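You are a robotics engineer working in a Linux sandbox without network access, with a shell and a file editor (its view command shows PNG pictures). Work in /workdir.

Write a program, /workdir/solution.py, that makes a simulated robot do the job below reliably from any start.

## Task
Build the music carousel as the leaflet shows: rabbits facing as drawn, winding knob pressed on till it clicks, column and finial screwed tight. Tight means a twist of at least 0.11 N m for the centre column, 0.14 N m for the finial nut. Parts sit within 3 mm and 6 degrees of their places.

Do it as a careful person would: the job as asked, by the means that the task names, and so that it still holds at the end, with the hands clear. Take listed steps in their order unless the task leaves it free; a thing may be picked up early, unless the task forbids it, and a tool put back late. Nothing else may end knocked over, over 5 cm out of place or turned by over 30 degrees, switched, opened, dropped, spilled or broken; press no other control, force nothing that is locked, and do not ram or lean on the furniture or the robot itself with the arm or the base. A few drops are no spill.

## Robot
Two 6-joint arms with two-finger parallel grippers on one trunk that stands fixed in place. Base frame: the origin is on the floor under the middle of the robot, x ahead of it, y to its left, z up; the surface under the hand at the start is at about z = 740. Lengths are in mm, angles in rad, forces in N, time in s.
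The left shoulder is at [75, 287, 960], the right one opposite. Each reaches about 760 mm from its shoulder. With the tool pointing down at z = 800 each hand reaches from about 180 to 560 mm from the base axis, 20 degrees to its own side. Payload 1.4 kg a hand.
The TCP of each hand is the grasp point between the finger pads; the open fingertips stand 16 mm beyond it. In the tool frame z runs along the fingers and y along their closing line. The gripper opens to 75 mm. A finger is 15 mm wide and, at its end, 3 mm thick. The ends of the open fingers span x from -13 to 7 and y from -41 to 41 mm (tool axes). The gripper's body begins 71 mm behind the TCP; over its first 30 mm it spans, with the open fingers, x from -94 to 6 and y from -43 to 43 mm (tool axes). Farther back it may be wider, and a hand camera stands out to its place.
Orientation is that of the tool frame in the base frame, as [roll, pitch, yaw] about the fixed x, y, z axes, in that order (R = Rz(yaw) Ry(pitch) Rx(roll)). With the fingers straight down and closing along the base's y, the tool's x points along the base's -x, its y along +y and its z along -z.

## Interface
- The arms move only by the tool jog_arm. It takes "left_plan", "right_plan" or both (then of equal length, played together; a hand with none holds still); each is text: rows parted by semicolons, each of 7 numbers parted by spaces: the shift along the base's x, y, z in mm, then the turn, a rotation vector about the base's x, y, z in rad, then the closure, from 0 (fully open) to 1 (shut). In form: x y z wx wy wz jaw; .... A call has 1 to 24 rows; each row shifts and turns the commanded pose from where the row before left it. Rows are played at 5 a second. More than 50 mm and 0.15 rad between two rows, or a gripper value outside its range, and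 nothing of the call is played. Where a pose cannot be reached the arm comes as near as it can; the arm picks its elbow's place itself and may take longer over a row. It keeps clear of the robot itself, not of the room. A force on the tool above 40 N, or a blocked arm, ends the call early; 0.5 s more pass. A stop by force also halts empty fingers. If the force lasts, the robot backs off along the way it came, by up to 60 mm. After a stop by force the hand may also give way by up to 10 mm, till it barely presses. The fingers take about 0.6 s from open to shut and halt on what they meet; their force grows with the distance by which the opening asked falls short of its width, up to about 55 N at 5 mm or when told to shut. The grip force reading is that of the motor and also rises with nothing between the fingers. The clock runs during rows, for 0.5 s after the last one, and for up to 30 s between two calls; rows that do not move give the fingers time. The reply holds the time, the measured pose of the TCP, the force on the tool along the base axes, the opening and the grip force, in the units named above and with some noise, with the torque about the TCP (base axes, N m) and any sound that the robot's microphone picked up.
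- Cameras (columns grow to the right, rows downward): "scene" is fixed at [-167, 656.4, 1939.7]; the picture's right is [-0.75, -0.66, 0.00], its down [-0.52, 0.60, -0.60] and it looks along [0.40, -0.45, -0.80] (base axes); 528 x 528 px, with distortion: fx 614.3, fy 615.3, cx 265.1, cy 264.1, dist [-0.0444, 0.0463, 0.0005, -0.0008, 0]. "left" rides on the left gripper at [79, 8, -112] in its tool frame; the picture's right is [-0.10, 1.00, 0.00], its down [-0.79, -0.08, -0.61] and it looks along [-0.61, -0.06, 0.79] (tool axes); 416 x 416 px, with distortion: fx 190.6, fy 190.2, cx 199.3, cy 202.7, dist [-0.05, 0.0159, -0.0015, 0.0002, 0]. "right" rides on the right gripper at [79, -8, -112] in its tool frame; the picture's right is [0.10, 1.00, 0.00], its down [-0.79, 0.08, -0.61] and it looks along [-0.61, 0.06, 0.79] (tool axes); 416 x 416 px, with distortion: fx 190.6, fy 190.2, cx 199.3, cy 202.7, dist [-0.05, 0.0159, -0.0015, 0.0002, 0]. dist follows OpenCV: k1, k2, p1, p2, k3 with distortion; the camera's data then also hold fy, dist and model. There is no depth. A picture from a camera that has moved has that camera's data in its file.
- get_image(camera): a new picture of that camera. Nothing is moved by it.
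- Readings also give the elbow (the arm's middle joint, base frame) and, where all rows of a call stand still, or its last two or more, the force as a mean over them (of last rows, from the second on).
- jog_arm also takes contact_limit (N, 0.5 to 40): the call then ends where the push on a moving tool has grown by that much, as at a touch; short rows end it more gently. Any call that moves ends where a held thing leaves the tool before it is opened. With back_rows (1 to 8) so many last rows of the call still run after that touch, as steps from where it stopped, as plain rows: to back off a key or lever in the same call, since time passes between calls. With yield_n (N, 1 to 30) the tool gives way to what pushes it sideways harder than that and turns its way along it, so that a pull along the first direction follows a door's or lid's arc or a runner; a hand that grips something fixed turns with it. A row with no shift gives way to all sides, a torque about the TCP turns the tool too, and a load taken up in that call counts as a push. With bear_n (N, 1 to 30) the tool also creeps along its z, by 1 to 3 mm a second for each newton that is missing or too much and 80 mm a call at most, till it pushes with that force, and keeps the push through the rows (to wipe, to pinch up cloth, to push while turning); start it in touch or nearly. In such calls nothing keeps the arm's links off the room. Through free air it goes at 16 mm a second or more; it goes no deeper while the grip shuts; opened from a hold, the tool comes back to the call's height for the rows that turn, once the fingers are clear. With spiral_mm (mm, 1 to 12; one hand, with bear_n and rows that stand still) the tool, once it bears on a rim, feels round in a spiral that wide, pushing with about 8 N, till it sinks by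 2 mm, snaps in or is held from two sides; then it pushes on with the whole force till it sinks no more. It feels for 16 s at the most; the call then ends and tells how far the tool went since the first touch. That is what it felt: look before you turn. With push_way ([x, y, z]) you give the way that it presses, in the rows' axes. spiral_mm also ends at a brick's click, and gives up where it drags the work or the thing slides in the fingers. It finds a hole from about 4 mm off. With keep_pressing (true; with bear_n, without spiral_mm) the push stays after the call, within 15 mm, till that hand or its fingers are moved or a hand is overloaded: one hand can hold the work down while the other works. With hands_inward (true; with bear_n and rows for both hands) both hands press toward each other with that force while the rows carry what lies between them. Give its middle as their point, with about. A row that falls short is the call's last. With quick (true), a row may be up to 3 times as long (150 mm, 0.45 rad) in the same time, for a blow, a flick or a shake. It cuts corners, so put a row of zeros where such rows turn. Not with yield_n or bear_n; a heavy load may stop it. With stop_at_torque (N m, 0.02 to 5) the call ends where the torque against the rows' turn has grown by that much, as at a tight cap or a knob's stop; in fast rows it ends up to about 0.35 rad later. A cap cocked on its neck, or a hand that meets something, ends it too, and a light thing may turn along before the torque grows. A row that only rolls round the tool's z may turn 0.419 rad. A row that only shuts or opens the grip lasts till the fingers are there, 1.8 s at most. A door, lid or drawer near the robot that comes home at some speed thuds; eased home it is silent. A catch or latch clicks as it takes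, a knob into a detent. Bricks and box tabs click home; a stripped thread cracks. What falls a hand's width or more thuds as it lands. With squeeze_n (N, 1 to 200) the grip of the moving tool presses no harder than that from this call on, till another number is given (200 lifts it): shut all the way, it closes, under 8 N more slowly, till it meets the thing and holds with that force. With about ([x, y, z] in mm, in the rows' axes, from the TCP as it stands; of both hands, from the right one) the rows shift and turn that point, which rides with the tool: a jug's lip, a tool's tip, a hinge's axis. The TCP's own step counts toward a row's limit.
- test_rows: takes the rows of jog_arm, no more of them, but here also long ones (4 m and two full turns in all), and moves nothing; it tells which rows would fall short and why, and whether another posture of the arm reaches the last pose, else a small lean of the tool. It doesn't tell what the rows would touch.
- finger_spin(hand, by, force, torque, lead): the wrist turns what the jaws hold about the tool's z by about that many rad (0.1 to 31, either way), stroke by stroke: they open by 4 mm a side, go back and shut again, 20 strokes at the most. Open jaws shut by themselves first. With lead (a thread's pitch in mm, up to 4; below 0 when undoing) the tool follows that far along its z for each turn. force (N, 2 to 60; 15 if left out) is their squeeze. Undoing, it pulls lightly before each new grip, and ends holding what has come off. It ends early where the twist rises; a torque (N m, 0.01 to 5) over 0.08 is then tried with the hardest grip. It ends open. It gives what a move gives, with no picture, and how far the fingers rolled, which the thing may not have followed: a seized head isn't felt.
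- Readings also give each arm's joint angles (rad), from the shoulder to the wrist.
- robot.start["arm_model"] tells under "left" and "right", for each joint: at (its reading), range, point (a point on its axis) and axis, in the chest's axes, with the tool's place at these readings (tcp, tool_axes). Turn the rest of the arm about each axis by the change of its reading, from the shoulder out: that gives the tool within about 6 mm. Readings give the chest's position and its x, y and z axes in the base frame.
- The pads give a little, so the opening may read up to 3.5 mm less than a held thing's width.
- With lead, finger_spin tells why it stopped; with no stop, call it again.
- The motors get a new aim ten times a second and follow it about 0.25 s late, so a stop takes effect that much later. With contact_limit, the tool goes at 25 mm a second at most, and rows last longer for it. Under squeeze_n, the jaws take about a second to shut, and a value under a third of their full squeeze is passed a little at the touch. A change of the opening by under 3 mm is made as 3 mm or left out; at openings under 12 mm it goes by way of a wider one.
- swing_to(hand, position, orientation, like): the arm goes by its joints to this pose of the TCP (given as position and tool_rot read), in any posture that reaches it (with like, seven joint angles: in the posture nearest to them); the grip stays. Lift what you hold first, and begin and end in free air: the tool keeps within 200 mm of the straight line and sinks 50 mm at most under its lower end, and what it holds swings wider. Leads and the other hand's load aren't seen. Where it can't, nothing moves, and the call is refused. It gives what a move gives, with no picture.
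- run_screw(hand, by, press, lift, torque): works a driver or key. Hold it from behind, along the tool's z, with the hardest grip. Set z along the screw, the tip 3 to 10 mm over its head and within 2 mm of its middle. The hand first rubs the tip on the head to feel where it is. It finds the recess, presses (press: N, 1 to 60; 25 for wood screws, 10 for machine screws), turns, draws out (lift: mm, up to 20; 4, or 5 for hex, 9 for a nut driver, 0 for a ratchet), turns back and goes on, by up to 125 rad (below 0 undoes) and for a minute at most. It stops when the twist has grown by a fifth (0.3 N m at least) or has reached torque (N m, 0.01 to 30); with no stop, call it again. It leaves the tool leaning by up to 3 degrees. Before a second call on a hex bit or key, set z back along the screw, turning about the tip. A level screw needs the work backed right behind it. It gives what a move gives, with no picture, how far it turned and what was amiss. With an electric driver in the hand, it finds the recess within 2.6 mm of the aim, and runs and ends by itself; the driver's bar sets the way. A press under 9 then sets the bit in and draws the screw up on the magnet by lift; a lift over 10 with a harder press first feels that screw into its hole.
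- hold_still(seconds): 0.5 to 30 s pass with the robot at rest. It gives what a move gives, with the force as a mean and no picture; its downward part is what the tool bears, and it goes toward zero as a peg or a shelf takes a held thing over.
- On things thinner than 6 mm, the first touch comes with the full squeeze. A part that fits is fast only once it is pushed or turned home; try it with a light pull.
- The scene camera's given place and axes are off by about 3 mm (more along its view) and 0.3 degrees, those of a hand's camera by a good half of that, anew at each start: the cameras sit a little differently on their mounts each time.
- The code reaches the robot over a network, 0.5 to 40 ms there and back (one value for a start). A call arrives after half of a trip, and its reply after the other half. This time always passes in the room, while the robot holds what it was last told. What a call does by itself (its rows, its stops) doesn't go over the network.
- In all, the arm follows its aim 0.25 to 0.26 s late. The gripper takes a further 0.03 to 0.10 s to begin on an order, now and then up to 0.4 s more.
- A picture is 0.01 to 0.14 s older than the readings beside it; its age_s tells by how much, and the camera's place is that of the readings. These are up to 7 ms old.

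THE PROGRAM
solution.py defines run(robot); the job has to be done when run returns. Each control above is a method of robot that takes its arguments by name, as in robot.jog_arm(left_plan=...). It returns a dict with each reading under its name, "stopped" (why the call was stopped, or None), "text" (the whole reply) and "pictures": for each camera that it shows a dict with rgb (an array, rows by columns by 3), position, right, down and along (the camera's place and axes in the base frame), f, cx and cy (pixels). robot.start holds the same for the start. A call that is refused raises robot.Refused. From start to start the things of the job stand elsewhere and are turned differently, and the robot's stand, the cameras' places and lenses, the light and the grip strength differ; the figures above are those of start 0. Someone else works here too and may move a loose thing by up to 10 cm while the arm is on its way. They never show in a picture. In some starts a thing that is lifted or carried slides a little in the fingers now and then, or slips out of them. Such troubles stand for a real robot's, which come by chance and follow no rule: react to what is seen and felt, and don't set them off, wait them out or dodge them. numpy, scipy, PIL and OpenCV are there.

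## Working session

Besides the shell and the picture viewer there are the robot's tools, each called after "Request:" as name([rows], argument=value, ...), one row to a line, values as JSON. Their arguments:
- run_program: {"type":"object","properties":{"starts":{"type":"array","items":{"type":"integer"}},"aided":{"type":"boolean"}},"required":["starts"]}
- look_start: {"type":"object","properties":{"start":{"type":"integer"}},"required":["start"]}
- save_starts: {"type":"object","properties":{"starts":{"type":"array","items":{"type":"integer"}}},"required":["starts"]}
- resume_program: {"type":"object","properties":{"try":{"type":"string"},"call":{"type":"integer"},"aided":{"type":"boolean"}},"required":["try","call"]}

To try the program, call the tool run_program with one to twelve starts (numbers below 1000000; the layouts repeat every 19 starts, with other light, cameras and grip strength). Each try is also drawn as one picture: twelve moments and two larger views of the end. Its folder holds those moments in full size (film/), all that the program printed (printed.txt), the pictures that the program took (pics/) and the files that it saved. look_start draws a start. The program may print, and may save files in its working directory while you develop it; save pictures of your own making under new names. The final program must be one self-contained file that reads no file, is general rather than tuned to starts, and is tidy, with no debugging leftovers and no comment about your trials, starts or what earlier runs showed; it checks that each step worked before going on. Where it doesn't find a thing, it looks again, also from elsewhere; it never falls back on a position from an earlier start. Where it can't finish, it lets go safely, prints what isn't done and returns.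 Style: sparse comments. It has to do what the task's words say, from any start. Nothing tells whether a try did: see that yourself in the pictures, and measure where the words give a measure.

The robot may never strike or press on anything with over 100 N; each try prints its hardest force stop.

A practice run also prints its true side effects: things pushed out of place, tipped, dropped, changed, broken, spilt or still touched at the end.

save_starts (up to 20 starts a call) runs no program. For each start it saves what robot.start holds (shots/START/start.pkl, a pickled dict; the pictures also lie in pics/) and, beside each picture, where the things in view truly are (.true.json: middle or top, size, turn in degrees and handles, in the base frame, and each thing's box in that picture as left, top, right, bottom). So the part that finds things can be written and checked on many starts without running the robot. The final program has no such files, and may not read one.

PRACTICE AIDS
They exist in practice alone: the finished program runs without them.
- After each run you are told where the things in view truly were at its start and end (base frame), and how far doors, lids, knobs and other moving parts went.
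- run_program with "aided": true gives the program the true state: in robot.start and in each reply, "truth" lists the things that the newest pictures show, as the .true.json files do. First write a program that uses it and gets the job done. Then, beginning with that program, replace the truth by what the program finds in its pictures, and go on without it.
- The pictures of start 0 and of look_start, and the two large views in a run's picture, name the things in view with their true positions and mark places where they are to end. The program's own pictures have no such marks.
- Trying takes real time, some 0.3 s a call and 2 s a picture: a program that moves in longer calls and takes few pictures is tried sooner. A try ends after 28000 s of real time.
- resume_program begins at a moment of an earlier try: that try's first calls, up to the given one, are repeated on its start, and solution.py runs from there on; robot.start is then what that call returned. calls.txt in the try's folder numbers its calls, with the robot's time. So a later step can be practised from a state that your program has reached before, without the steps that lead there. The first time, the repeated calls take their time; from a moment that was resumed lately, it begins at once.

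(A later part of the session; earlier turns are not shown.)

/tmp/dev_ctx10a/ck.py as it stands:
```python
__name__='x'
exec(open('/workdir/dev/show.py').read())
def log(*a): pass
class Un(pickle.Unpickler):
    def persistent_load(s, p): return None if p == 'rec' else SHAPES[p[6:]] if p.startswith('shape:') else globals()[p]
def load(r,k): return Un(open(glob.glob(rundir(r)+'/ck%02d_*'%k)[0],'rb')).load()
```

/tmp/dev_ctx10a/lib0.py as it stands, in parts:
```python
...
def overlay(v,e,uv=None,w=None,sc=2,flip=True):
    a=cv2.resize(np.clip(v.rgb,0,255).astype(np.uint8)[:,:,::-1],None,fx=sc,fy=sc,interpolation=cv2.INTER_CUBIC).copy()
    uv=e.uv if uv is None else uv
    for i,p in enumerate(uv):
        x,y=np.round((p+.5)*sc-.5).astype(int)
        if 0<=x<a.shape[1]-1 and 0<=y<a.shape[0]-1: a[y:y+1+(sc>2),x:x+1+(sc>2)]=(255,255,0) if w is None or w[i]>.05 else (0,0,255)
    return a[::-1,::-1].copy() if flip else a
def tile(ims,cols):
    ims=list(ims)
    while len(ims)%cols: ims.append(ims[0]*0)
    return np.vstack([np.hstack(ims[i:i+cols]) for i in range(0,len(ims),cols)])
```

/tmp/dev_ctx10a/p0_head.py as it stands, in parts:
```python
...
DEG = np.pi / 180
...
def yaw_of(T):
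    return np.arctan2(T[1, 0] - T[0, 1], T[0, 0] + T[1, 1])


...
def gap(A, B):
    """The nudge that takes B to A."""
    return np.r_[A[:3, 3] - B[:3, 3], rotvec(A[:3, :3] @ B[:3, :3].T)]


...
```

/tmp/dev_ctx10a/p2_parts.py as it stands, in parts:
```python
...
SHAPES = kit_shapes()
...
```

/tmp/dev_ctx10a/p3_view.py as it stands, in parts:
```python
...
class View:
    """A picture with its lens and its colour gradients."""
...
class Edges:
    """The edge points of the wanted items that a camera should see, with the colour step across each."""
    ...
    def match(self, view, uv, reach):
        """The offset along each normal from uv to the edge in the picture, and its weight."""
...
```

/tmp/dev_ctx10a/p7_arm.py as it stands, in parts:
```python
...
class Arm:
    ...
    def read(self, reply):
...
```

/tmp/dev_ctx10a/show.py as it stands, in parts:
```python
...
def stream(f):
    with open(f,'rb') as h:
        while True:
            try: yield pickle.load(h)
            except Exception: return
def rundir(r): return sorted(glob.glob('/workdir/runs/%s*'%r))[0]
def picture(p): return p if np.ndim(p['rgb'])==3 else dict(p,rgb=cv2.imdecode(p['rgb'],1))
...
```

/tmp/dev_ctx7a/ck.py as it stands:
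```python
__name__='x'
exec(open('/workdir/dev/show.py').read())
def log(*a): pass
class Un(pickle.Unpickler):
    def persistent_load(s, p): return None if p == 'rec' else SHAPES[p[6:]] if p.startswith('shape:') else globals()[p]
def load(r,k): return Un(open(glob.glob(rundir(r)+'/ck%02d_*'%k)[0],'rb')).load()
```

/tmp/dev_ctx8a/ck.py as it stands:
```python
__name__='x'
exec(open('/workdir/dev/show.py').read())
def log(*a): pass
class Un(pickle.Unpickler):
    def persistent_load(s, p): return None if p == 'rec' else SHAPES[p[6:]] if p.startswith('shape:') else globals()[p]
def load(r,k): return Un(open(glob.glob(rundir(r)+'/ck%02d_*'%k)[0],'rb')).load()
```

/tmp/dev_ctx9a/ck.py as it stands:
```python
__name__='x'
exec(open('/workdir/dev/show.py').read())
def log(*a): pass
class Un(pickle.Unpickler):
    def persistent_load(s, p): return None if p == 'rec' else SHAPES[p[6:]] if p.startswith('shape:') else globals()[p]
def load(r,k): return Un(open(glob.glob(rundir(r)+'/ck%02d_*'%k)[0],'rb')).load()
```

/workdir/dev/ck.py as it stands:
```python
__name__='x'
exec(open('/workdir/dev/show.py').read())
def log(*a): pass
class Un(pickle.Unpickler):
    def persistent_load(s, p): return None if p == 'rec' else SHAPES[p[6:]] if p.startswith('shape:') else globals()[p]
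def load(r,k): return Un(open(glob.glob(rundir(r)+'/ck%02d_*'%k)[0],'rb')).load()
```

View /workdir/v/a.png

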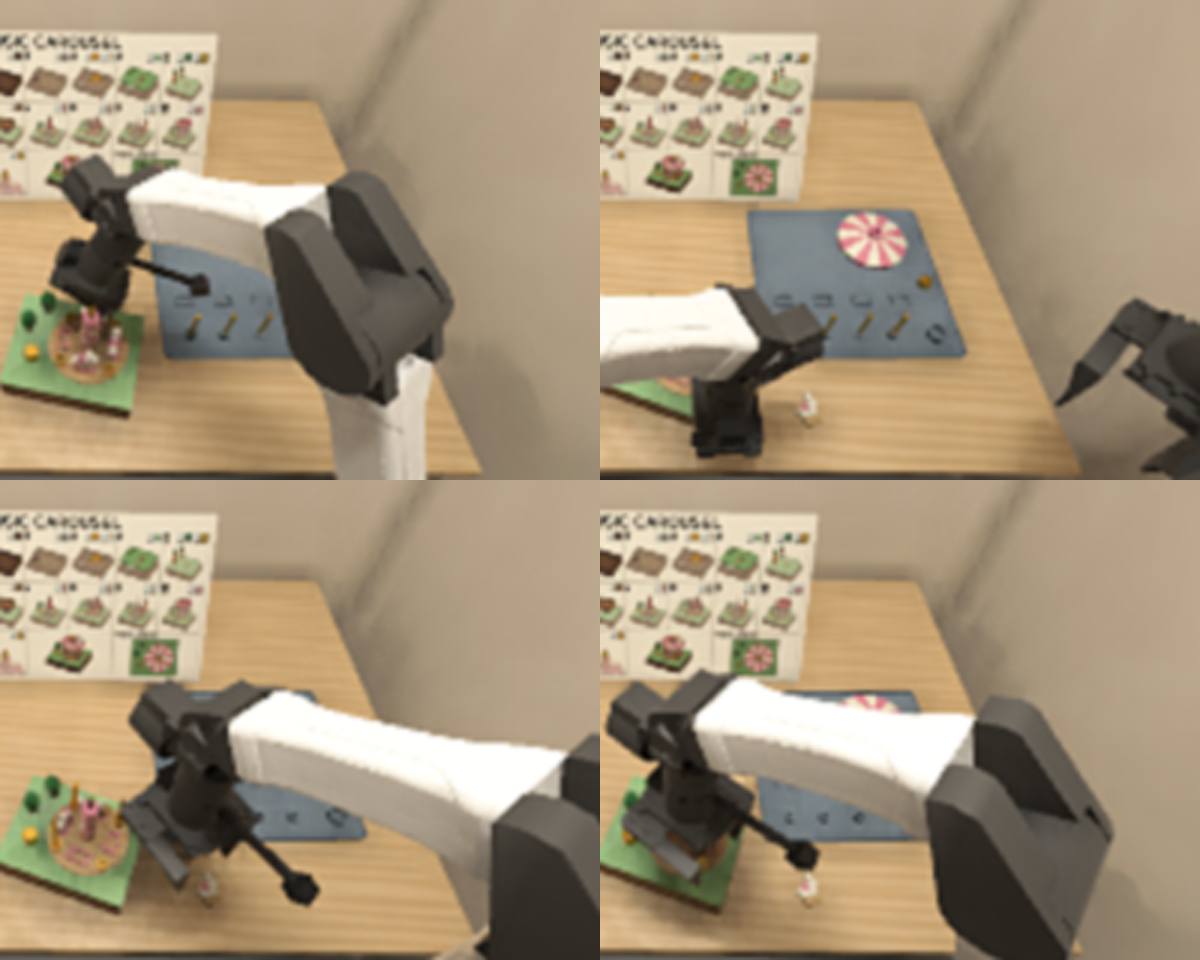

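```bash
cd /workdir && python dev/show.py 031_start122 1 3 0 103 105 107 109 111 292; cat dev/idt.py
```

```text
[103, 105, 107, 109, 111, 292]
# idt.py RUN[:n,n] ... : sighted() replayed on the recorded views, against the truth.  V=1 verbose, K=kind filter
__name__='x'
exec(open('/workdir/dev/show.py').read())
import re,types
from multiprocessing import Pool
V=os.environ.get('V'); OUT=[]
def log(*a): OUT.append(' '.join(str(round(float(x),1)) if isinstance(x,(float,np.floating)) else str(x) for x in a))
def episodes(d):
    calls={c[0]:c for c in stream(d+'/calls.pkl') if c[1]=='get_image'}; obs={}
    for o in stream(d+'/obs.pkl'):
        if o[0] in calls and o[1] in calls[o[0]][3]['pictures']: obs.setdefault(o[0],o)
    pics=sorted(obs); E=[]
    for l in open(d+'/log.txt'):
        m=re.match(r'\[(\d+) \d+s\] sighted (\w+( gear)?) (.*)',l)
        if m:
            i=pics.index(int(m[1])); ns=pics[i-3:i+1]
            E.append((d[-11:],m[2],re.sub(r'np.float64|array|\.\d+|[()]','',m[4]),[(calls[n],obs[n]) for n in ns]))
    return E
def compare(call,o,k):
    _,hand,_,cam,st,_=o; w=World()
    for kd,T,_,_ in st['things']: w.enrol(Thing(kd,None,T),np.zeros(6))
    g=gripper(hand,st['arms'][hand]); arm=types.SimpleNamespace(world=w,camera=Thing('camera',None,cam),gripper=[Thing('finger',None,T,s) for s,T in g])
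    return Comparison(View(picture(call[3]['pictures'][hand])),arm,w.things[k]),w
def which(kind,rec):
    a,b=rec[0][1][4]['things'],rec[1][1][4]['things']; tool=rec[2][1][4]['arms'][rec[2][1][1]]['tool']@at(-50)
    return min([i for i,t in enumerate(b) if t[0]==kind],key=lambda i:norm(apply(b[i][1],SHAPES[kind].ball[0])[:2]-tool[:2,3]))
def case(a):
    name,kind,old,rec=a; OUT.clear(); t0=time.time(); k=which(kind,rec)
    cs=[compare(*r,k) for r in rec[1:]]; w=cs[-1][1]; cs=[c for c,_ in cs]; part=w.things[k]
    first=part.pose(); mid=part.shape.ball[0]; spot=apply(first,mid); G=[first]
    G+=[T for c in cs for T in c.guesses([first]) if norm(apply(T,mid)-spot)<45]
    T=identify(w,part,cs,G); tr=[t for c,_ in rec for t in c[3].get('truth') or [] if kind in t['name']]
    tr=min(tr,key=lambda t:norm(np.array(t['centre'])-spot),default=None)
    ref=[(np.array(t['centre']),apply(U,SHAPES[kd].ball[0])) for t in rec[-1][0][3].get('truth') or [] for kd,U,s,_ in rec[-1][1][4]['things'] if kd!=kind and kd in t['name'] and s>0.4 and kd in('pole','tree','rabbit','small gear','finial','knob','canopy','column','deck')]
    ref=[b-a for a,b in ref if norm(b-a)<9]; bias=np.median(ref,0)*[1,1,0] if ref else 0
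    return '%s %s %d old %s | new %s | true %s %.0fs'%(name,kind,rec[-1][0][0],' '.join(old.split()),T is not None and 'err %s lean %.0f yaw %.0f xz %.1f'%((apply(T,mid)-bias-(tr['centre'] if tr else 0)).round(1),lean(T)/DEG,yaw_of(T)/DEG,T[2,0]),tr and (np.int64(tr['centre']).tolist(),tr['tilt'],tr['yaw']),time.time()-t0)+('\n'+'\n'.join(OUT) if V else '')
if not os.environ.get('LIB'):
    J=[]
    for r in sys.argv[1:]:
        r,_,ns=r.partition(':')
        J+=[e for e in episodes(rundir(r)) if (not ns or str(e[3][-1][0][0]) in ns.split(',')) and e[1] in os.environ.get('K',e[1])]
    import __main__; __main__.case=case; case.__module__='__main__'
    with Pool(2) as p:
        for r in p.imap(case,J): print(r,flush=True)
```

View /workdir/v/a.png

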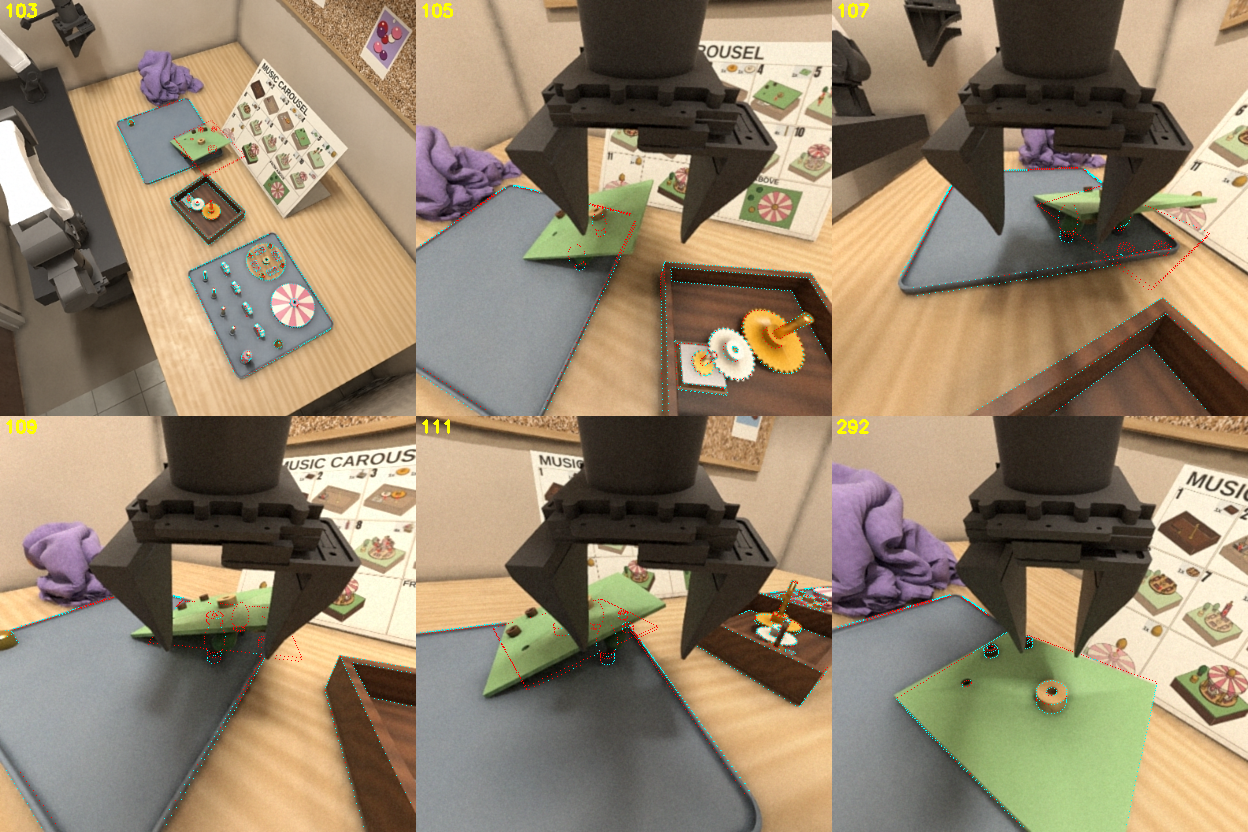

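```bash
cd /workdir && awk -F'[][ ]' '$2>=108 && $2<=290' runs/031_start125/log.txt | grep -v "settle\|guesses \[\]\|  guess\|poor\|stays\|align" | cut -c1-170 | head -70; for s in 126 127 130; do grep -B3 "would meet" runs/031_start$s/log.txt | cut -c1-330; grep "ends" runs/031_start$s/log.txt; done
```

```text
[109 171s] grip 25.0 25.7 [-1.77  0.16 -0.35 -0.87 -0.45 -0.13] 0.81
[111 174s] held 0.77 424.07 [-1.79  0.18 -0.27 -0.87 -0.65 -0.12] 25.0
[113 179s] held 0.83 442.77 [-1.95  0.22 -0.19 -0.92 -0.61 -0.13] 25.0
[118 187s] entered [ 0.63 -0.31 46.28] level 50
[119 191s] jiggled [ 1.41 -2.05 46.2 ]
[121 194s]   moved deck 29.84 501.43 553.22 [ -6.52   0.29  -0.63   1.51 -13.92   8.67]
[121 194s] down [ 2.92 -1.76 45.61] 0.91 (array([ -0.06,  -0.04, -81.45]), 0.07)
[131 210s] entered [-0.23 -0.19 46.18] level 47.61
[132 214s] jiggled [ 0.43 -0.6  46.48]
[133 214s]   moved case 34.65 98.03 186.28 [-1.3  -0.7  -0.    0.   -0.01 -1.  ]
[133 214s] down [ 3.13  0.17 46.48] 0.93 (array([ -0.06,  -0.05, -82.55]), 0.53)
[141 222s]   moved case 17.85 91.86 180.28 [-2.    2.33 -0.   -0.   -0.    0.33]
[144 226s]   moved case 54.27 89.11 182.28 [-0.9  -0.46 -0.    0.   -0.01 -0.05]
[145 231s] entered [ 2.91  2.61 45.72] level 48.48
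[146 234s] jiggled [ 2.17  0.64 45.85]
[147 234s] down [ 2.35  2.19 46.19] 0.93 (array([ -0.04,  -0.06, -82.71]), 0.47)
[152 243s] entered [-0.97 -0.57 46.02] level 48.19
[153 246s] jiggled [-1.42 -1.3  45.95]
[154 246s] down [-0.61 -0.46 46.17] 0.92 (array([ -0.03,  -0.07, -82.7 ]), 0.0)
[159 251s]   moved case 39.97 88.27 180.28 [-0.71  1.76 -0.    0.   -0.01 -1.36]
[167 263s] entered [ 0.3   1.49 45.82] level 48.17
[168 267s] jiggled [-1.09 -0.4  45.65]
[169 267s] down [-0.03  0.54 45.67] 0.91 (array([ -0.02,  -0.09, -84.57]), 0.0)
[175 276s] entered [-0.27 -1.56 45.83] level 47.67
[176 279s] jiggled [-0.11 -1.19 45.78]
[177 279s] down [-0.51 -1.29 46.08] 0.83 (array([ -0.02,  -0.09, -84.57]), 0.0)
[185 291s] entered [ 1.6   0.96 45.04] level 48.08
[186 294s] jiggled [ 1.14  0.98 44.98]
[187 294s] down [ 1.97  1.24 45.25] 0.84 (array([  0.  ,  -0.11, -85.06]), 0.34)
[196 306s] entered [-1.57 -0.17 45.65] level 47.25
[197 310s] jiggled [-0.75 -0.29 45.93]
[198 310s] down [ 0.65  0.45 45.94] 0.89 (array([  0.01,  -0.11, -85.07]), 0.0)
[199 312s] TROUBLE the deck doesn't go in
[202 319s]   moved base tray 85.06 168.27 217.71 [-1.03 -8.92  0.01 -0.   -0.01 -1.42]
[206 328s]   moved deck 184.38 513.92 565.73 [ 0.55  0.1  -0.13 -0.24  3.38  1.24]
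[215 347s] entered [1.85 0.14 6.12] level 13
[217 349s] down [ 2.22 -0.23  4.93] 0.75 (array([ -0.04,  -0.06, -99.1 ]), 0.83)
[221 356s] entered [0.06 0.23 3.47] level 6.93
[222 359s] jiggled [0.75 0.25 3.31]
[223 359s] down [0.53 0.05 3.26] 0.92 (array([ -0.01,  -0.09, -98.86]), 0.75)
[228 369s] check case 411.22 27.06
[228 369s] located case [340.88 -19.41] -81.53 393.31 342.67
[228 369s] check base tray 742.83 341.79
[228 369s] check top tray 865.8 787.99
[230 375s] guesses [(array([578., 358., 759.]), 0), (array([583., 358., 753.]), 0), (array([584., 358., 753.]), 0)]
[236 388s] sighted deck (array([582.5 , 358.58, 755.02]), np.float64(0.9360174249653044))
[236 388s] way deck 1.64 left [14.4  0.1  1.1  0.9  0.9  0.2  0.7] [14.  -0.9  0.7  1.5  0.7 -0.1 -0.5]
[238 407s] seen deck 0.73 469.26 -0.13
[253 421s] grip 25.0 25.7 [ 1.95 -0.1   1.73  0.57  0.05 -0.2 ] 0.62
[255 423s] held 0.71 425.33 [ 2.   -0.54  0.7   1.31  0.65 -0.52] 25.0
[257 429s] held 0.86 431.96 [ 1.85 -0.66  0.17  1.63  0.74 -0.65] 25.0
[263 439s] entered [ 0.08 -0.54 43.24] level 50
[265 442s]   moved deck 24.3 320.01 456.77 [  2.1   -2.5   -0.23  -3.86 -11.18 -14.49]
[265 442s] down [ 6.28 -1.4  33.37] 0.7 (array([  0.01,  -0.  , -82.1 ]), 0.06)
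[273 458s] entered [-0.08 -0.04 43.67] level 50
[275 461s] down [-0.21  0.02 43.5 ] 0.86 (array([  0.01,  -0.  , -82.11]), 0.0)
[281 470s] entered [ 3.2  -1.25 37.38] level 45.5
[283 473s] down [ 1.29 -1.68 -1.86] 0.85 (array([ -0.02,   0.01, -82.04]), 0.55)
[287 478s] placed deck [ 0.86  0.26 -1.25 -0.44  0.04  0.4 ] 0.88 387.21 -0.37
[287 478s] ==== step 5 mount tree real 948
[287 478s] way tree 0.31 left [ 7.  -0.2  1.   1.2  0.9  0.   0.2] [ 6.6 -0.7  0.6  1.7  0.7 -0.  -0.1]
[289 484s] seen tree 0.98 20.93 0.88
[188 247s] placed tree [ 0.09  0.07  0.4  -0.86 -0.2  -0.  ] 0.85 31.78 0.87
[188 247s] ==== step 7 mount knob real 425
[188 247s] way knob 2.56 right [-7.   1.1  1.2  0.9  1.1  0.1 -1.7] [-7.2  0.1  0.8  1.4  1.1 -0.   0.2]
[190 256s] >> jog_arm None ['right hand out of reach, approached as far as the arm can: row 9 (row 9: the arm would meet the other arm; short by 7.0 mm and 0.035 rad)']
[0 0s] ends {'left': np.float64(370.0), 'right': np.float64(946.0)}
[176 242s] placed tree [ 0.09 -0.01 -0.31 -0.68 -0.32 -0.  ] 0.85 31.92 0.89
[176 242s] ==== step 7 mount knob real 404
[176 242s] way knob 2.95 right [-7.   1.1  1.2  0.8  1.1  0.1 -1.7] [-7.1  0.1  0.8  1.4  1.  -0.   0.1]
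[178 252s] >> jog_arm None ['right hand out of reach, approached as far as the arm can: row 12 (row 12: the arm would meet the other arm; short by 13.0 mm and 0.017 rad)']
[0 0s] ends {'left': np.float64(406.0), 'right': np.float64(926.0)}
[160 222s] placed tree [ 0.02 -0.08  0.   -0.34 -0.47  0.  ] 0.82 31.26 0.88
[160 222s] ==== step 7 mount knob real 385
[160 222s] way knob 1.75 right [ 0.   1.1  1.2  0.9  1.1 -0.  -1.6] [-0.2  0.1  0.8  1.4  0.9 -0.  -0.2]
[162 231s] >> jog_arm None ['right hand out of reach, approached as far as the arm can: row 10 (row 10: the arm would meet the other arm; short by 14.0 mm and 0.017 rad)']
[0 0s] ends {'left': np.float64(386.0), 'right': np.float64(914.0)}
```

```bash
cd /workdir && python dev/show.py 031_start125 1.25 3 0 99 111 113 117 121 130 257 262; awk -F'[][ ]' '$2>=95 && $2<=122' runs/031_start125/log.txt | cut -c1-150 | head -40
```

```text
[111, 113, 117, 121, 130, 257, 262]
[95 150s] align [ 0.41 -0.52  1.15]
[96 154s] entered [0.11 0.3  4.26] level 14
[98 155s] down [0.13 0.16 0.36] 0.57 (array([ -0.11,  -0.01, -81.61]), 0.73)
[102 160s] placed small gear [ 0.23  0.15  0.82  0.05 -0.07  0.  ] 0.8 85.79 0.52
[102 160s] ==== step 4 mount deck real 272
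[102 160s] way deck 1.48 left [14.   0.1  1.1  0.9  0.9  0.1  0.5] [14.  -0.9  0.7  1.5  0.7 -0.2 -0.7]
[104 166s] seen deck 0.93 399.52 -0.1
[105 168s]   settle [-0.34 -0.45  0.13]
[106 169s]   settle [ 0.19 -0.41  0.33]
[107 169s] align [ 1.18 -0.28  0.14]
[109 171s] grip 25.0 25.7 [-1.77  0.16 -0.35 -0.87 -0.45 -0.13] 0.81
[111 174s] held 0.77 424.07 [-1.79  0.18 -0.27 -0.87 -0.65 -0.12] 25.0
[113 179s] held 0.83 442.77 [-1.95  0.22 -0.19 -0.92 -0.61 -0.13] 25.0
[114 182s]   settle [ 0.02  0.76 -2.12]
[115 183s]   settle [ 0.92 -0.41 -0.14]
[116 184s]   settle [-0.06 -0.55  0.56]
[117 184s] align [-0.24 -0.07  0.79]
[118 187s] entered [ 0.63 -0.31 46.28] level 50
[119 191s] jiggled [ 1.41 -2.05 46.2 ]
[121 194s]   moved deck 29.84 501.43 553.22 [ -6.52   0.29  -0.63   1.51 -13.92   8.67]
[121 194s] down [ 2.92 -1.76 45.61] 0.91 (array([ -0.06,  -0.04, -81.45]), 0.07)
```

View /workdir/v/a.png

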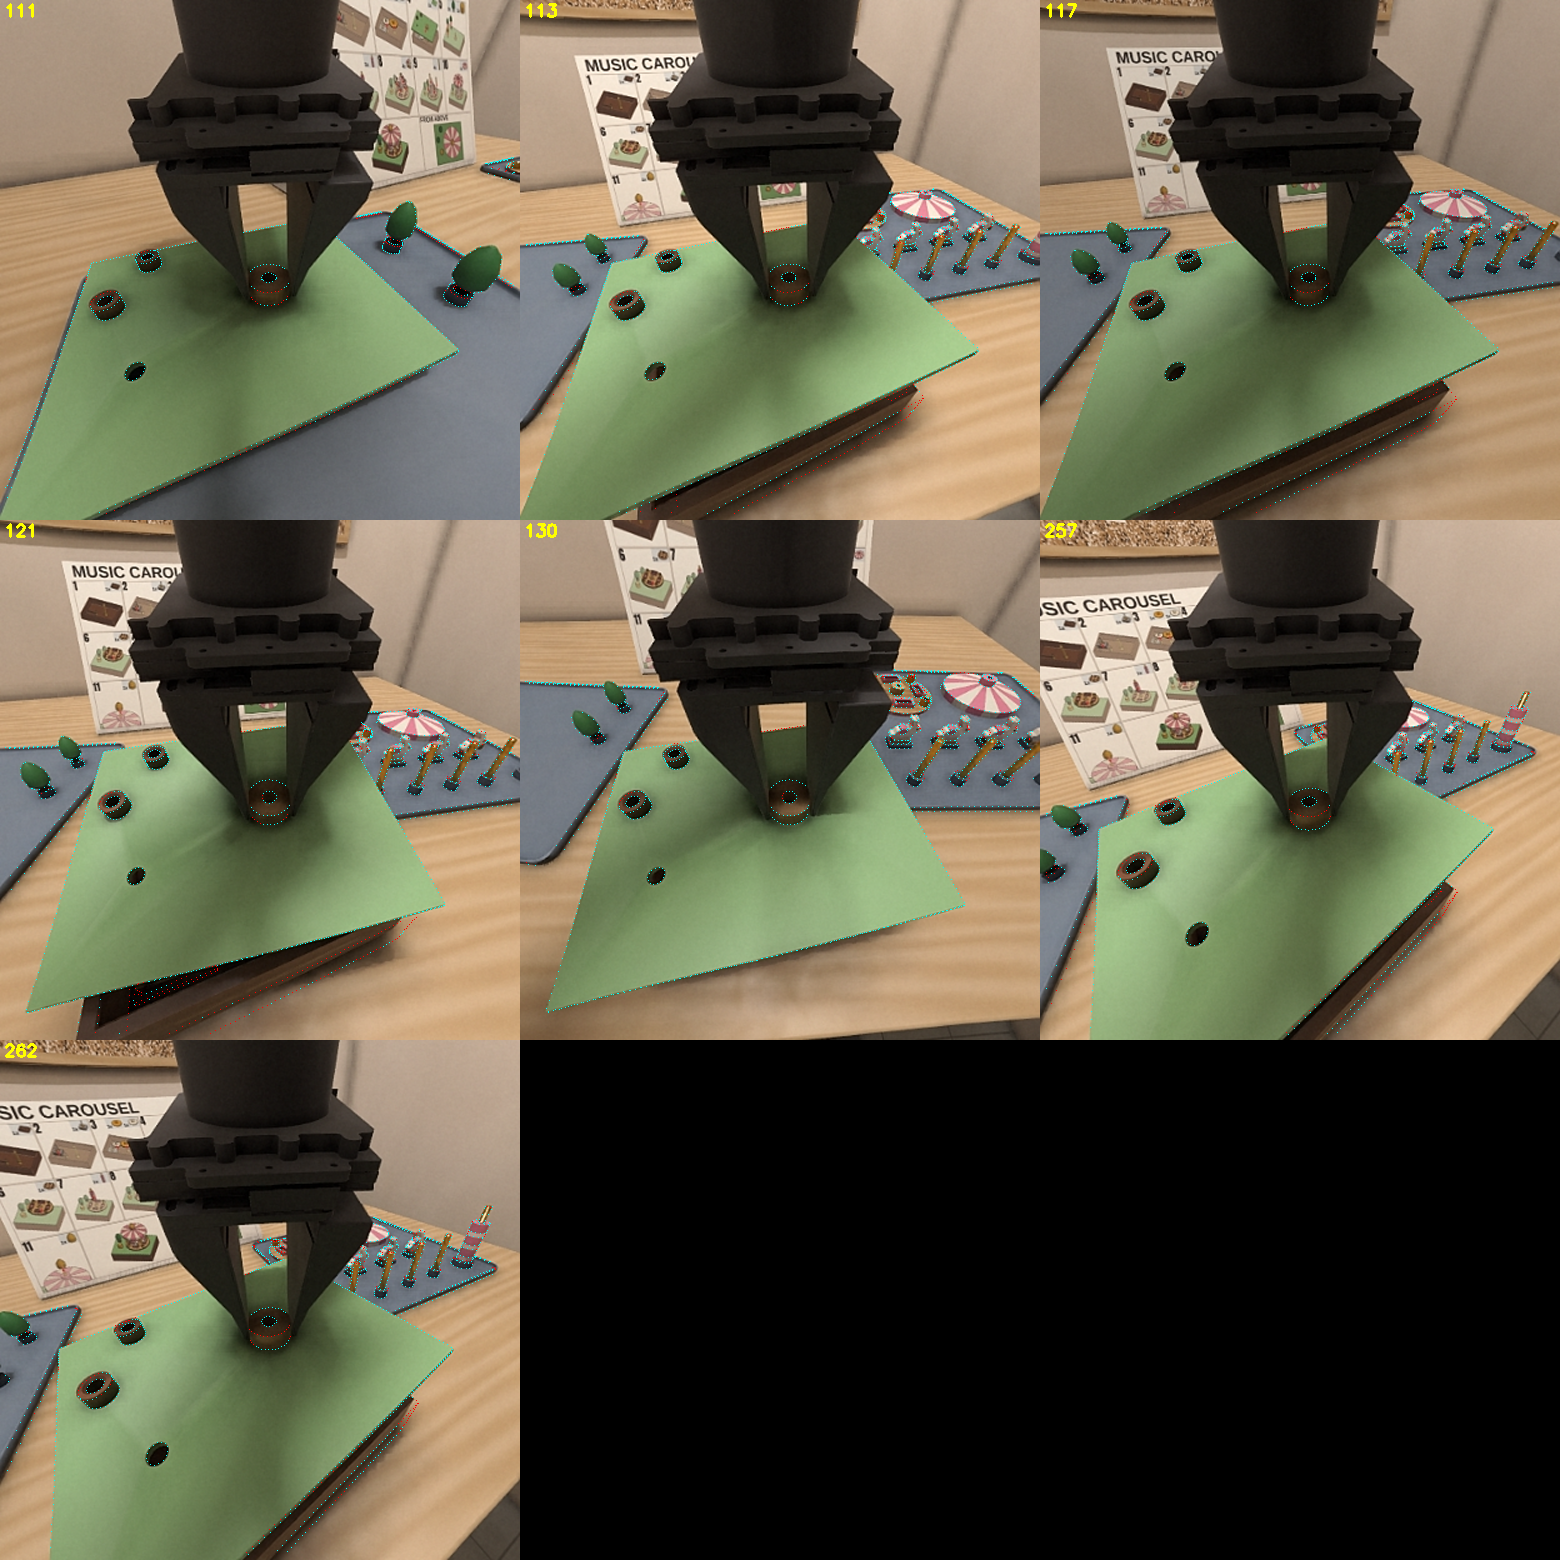

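```bash
cd /workdir && cat > /tmp/a3.py <<'EOF'
exec(open('/workdir/dev/ck.py').read())
np.set_printoptions(precision=2,suppress=True,linewidth=200)
d=rundir('031_start125'); want=(102,113,117,257,262,287)
calls={c[0]:c for c in stream(d+'/calls.pkl') if c[0] in want}; ims=[]
for o in stream(d+'/obs.pkl'):
    if 95<o[0]<122 or 225<o[0]<290:
        st=o[4]['things']; print(o[0],o[1],'case',st[0][1][:2,3],round(yaw_of(st[0][1])/DEG,1),round(st[0][2],2),round(st[0][3]),'corr',gap(o[3],o[2])*[1,1,1,57,57,57],[ (k,T[:2,3].round(1)) for k,T,_,_ in st if 'tray' in k][0][1])
    if o[0] in (113,117,257):
        v=View(picture(calls[o[0]][3]['pictures'][o[1]])); items=[(SHAPES[k],T) for k,T,_,_ in o[4]['things']]
        e=Edges(v,o[3],items,[0],6); off,w=e.match(v,e.uv,2)
        a=overlay(v,e,w=w*(np.abs(off)<1.1),sc=4,flip=True); ims.append(a[4*270:,4*130:4*370])
cv2.imwrite('/workdir/v/a.png',tile(ims[:3],2))
EOF
python /tmp/a3.py
```

```text
98 left case [342.8  -16.93] -81.6 0.73 576 corr [-0.2   0.17 -0.06  0.02 -0.03 -0.04] [514.2 329.1]
102 left case [342.68 -16.92] -81.6 0.78 480 corr [-0.11 -0.36 -0.06 -0.02 -0.11  0.01] [514.2 329.2]
102 left case [342.69 -16.92] -81.6 0.78 480 corr [-0.   -0.   -0.01 -0.   -0.   -0.  ] [514.2 329.2]
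104 left case [342.8  -17.08] -81.6 0.0 0 corr [ 1.28  5.74 -0.77  0.31 -1.02  1.38] [514.2 329. ]
107 left case [342.63 -17.12] -81.6 0.0 0 corr [-0.28  0.82  0.28 -0.13  0.07 -0.01] [513.9 329. ]
109 left case [342.49 -17.14] -81.6 0.0 0 corr [ 0.03  0.28  0.11 -0.    0.   -0.04] [513.7 329. ]
111 left case [342.39 -17.17] -81.6 0.0 0 corr [ 0.4   0.79 -0.3   0.02 -0.12 -0.11] [513.6 328.9]
113 left case [338.07 -17.53] -81.6 0.27 113 corr [-3.79  0.34  0.72  0.4   0.59 -0.74] [513.7 328.7]
117 left case [337.09 -17.96] -81.5 0.35 117 corr [-1.07 -1.02 -0.48  0.06 -0.08 -0.01] [513.8 328.6]
121 left case [336.92 -18.02] -81.5 0.07 119 corr [-0.63 -0.87  0.3  -0.16 -0.12  0.07] [513.8 328.6]
121 left case [336.92 -18.02] -81.5 0.07 119 corr [-0. -0.  0.  0.  0.  0.] [513.8 328.6]
121 left case [336.92 -18.02] -81.5 0.07 119 corr [0. 0. 0. 0. 0. 0.] [513.8 328.6]
228 scene case [321.59  -6.24] -85.0 0.06 275 corr [ 0.   -0.01  0.02  0.    0.    0.  ] [509.7 316. ]
228 scene case [340.88 -19.41] -81.5 0.91 260 corr [-0.25  0.09 -0.11 -0.   -0.01  0.02] [509.7 316.2]
228 scene case [340.79 -19.32] -81.5 0.91 260 corr [ 0.4   0.32 -0.07 -0.02  0.05  0.04] [510.8 316.6]
228 scene case [340.82 -19.46] -81.5 0.91 260 corr [ 0.94 -0.27  0.67  0.02  0.06  0.01] [510.8 316.7]
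230 left case [340.62 -19.23] -81.5 0.0 0 corr [-3.2  -1.51  1.82 -0.38  0.71 -0.99] [510.9 317.7]
232 left case [340.5  -19.08] -81.5 0.0 0 corr [-2.34 -1.89  1.15  0.06  0.33 -0.44] [511.  318.5]
234 left case [340.42 -19.  ] -81.5 0.0 0 corr [-0.83 -0.43  0.64 -0.01  0.12 -0.41] [511.  318.7]
236 left case [340.39 -18.93] -81.5 0.65 97 corr [-1.42 -1.11  0.34  0.01  0.16  0.4 ] [511.3 320.3]
236 scene case [340.39 -18.93] -81.5 0.65 97 corr [0. 0. 0. 0. 0. 0.] [511.3 320.3]
236 scene case [340.39 -18.93] -81.5 0.65 97 corr [0. 0. 0. 0. 0. 0.] [511.3 320.3]
236 scene case [340.39 -18.93] -81.5 0.65 97 corr [0. 0. 0. 0. 0. 0.] [511.3 320.3]
236 scene case [340.39 -18.93] -81.5 0.65 97 corr [0. 0. 0. 0. 0. 0.] [511.3 320.3]
236 scene case [340.39 -18.93] -81.5 0.65 97 corr [0. 0. 0. 0. 0. 0.] [511.3 320.3]
236 scene case [340.39 -18.93] -81.5 0.65 97 corr [0. 0. 0. 0. 0. 0.] [511.3 320.3]
236 scene case [340.39 -18.93] -81.5 0.65 97 corr [0. 0. 0. 0. 0. 0.] [511.3 320.3]
236 scene case [340.39 -18.93] -81.5 0.65 97 corr [0. 0. 0. 0. 0. 0.] [511.3 320.3]
236 scene case [340.39 -18.93] -81.5 0.65 97 corr [0. 0. 0. 0. 0. 0.] [511.3 320.3]
236 scene case [340.39 -18.93] -81.5 0.65 97 corr [0. 0. 0. 0. 0. 0.] [511.3 320.3]
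236 scene case [340.39 -18.93] -81.5 0.65 97 corr [0. 0. 0. 0. 0. 0.] [511.3 320.3]
236 scene case [340.39 -18.93] -81.5 0.65 97 corr [0. 0. 0. 0. 0. 0.] [511.3 320.3]
236 scene case [340.39 -18.93] -81.5 0.65 97 corr [0. 0. 0. 0. 0. 0.] [511.3 320.3]
236 scene case [340.39 -18.93] -81.5 0.65 97 corr [0. 0. 0. 0. 0. 0.] [511.3 320.3]
236 scene case [340.39 -18.93] -81.5 0.65 97 corr [0. 0. 0. 0. 0. 0.] [511.3 320.3]
236 scene case [340.39 -18.93] -81.5 0.65 97 corr [0. 0. 0. 0. 0. 0.] [511.3 320.3]
236 scene case [340.39 -18.93] -81.5 0.65 97 corr [0. 0. 0. 0. 0. 0.] [511.3 320.3]
236 scene case [340.39 -18.93] -81.5 0.65 97 corr [0. 0. 0. 0. 0. 0.] [511.3 320.3]
238 left case [340.37 -18.98] -81.5 0.0 0 corr [ 0.86  2.93 -1.29 -0.04 -0.72  0.83] [511.4 320.2]
243 left case [340.23 -19.05] -81.6 0.0 0 corr [-0.68 -0.9   0.62 -0.02  0.25 -0.14] [511.4 320.2]
247 left case [340.17 -19.1 ] -81.6 0.0 0 corr [ 0.25 -0.65 -0.1  -0.14 -0.08 -0.04] [511.4 320.2]
251 left case [340.11 -19.14] -81.6 0.0 0 corr [ 0.13 -0.14 -0.12 -0.09 -0.05 -0.02] [511.4 320.2]
253 left case [340.07 -19.17] -81.6 0.0 0 corr [ 0.1  -0.07 -0.14 -0.02 -0.02 -0.03] [511.4 320.2]
255 left case [340.03 -19.2 ] -81.6 0.0 0 corr [-0.11  0.1  -0.25  0.03  0.04  0.02] [511.4 320.3]
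257 left case [339.45 -19.51] -82.2 0.36 95 corr [-1.37 -1.33 -3.02  0.21  0.11 -0.79] [511.6 320.6]
260 left case [338.88 -19.73] -82.2 0.45 94 corr [ 0.23 -0.46 -0.61 -0.   -0.03 -0.09] [511.7 320.7]
262 left case [338.49 -19.89] -82.1 0.48 95 corr [-0.19 -0.18  0.07  0.02  0.01 -0.08] [511.7 320.9]
265 left case [338.35 -20.03] -82.1 0.06 104 corr [ 0.23 -0.47  0.13 -0.07 -0.17 -0.04] [511.7 321. ]
265 left case [338.35 -20.03] -82.1 0.06 104 corr [ 0. -0.  0.  0.  0.  0.] [511.7 321. ]
265 left case [338.35 -20.03] -82.1 0.06 104 corr [0. 0. 0. 0. 0. 0.] [511.7 321. ]
270 left case [338.32 -20.06] -82.1 0.0 0 corr [-0.44 -0.35 -0.5  -0.12  0.22 -0.25] [511.8 321. ]
272 left case [338.27 -20.1 ] -82.1 0.0 0 corr [ 0.11  0.07  0.01 -0.01 -0.01 -0.  ] [511.8 321. ]
275 left case [338.25 -20.11] -82.1 0.0 0 corr [ 0.11 -0.35  0.38 -0.18 -0.09 -0.05] [511.8 321. ]
280 left case [338.23 -20.14] -82.1 0.0 0 corr [-0.07  0.41 -0.61  0.19  0.14 -0.02] [511.8 321. ]
283 left case [339.05 -19.85] -82.0 0.55 53 corr [-0.74 -1.2  -0.69 -0.21  0.01  0.36] [511.8 320.9]
287 left case [339.56 -20.28] -82.0 0.51 36 corr [-0.49  0.67  1.44  0.16  0.15  0.06] [511.9 320.9]
287 left case [339.57 -20.33] -82.0 0.51 36 corr [-0.25  0.07  0.63  0.06  0.01  0.02] [511.9 320.9]
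289 left case [340.32 -20.32] -82.5 0.65 25 corr [ 0.47  1.43  0.91  0.07 -0.27  0.44] [511.9 320.9]
```

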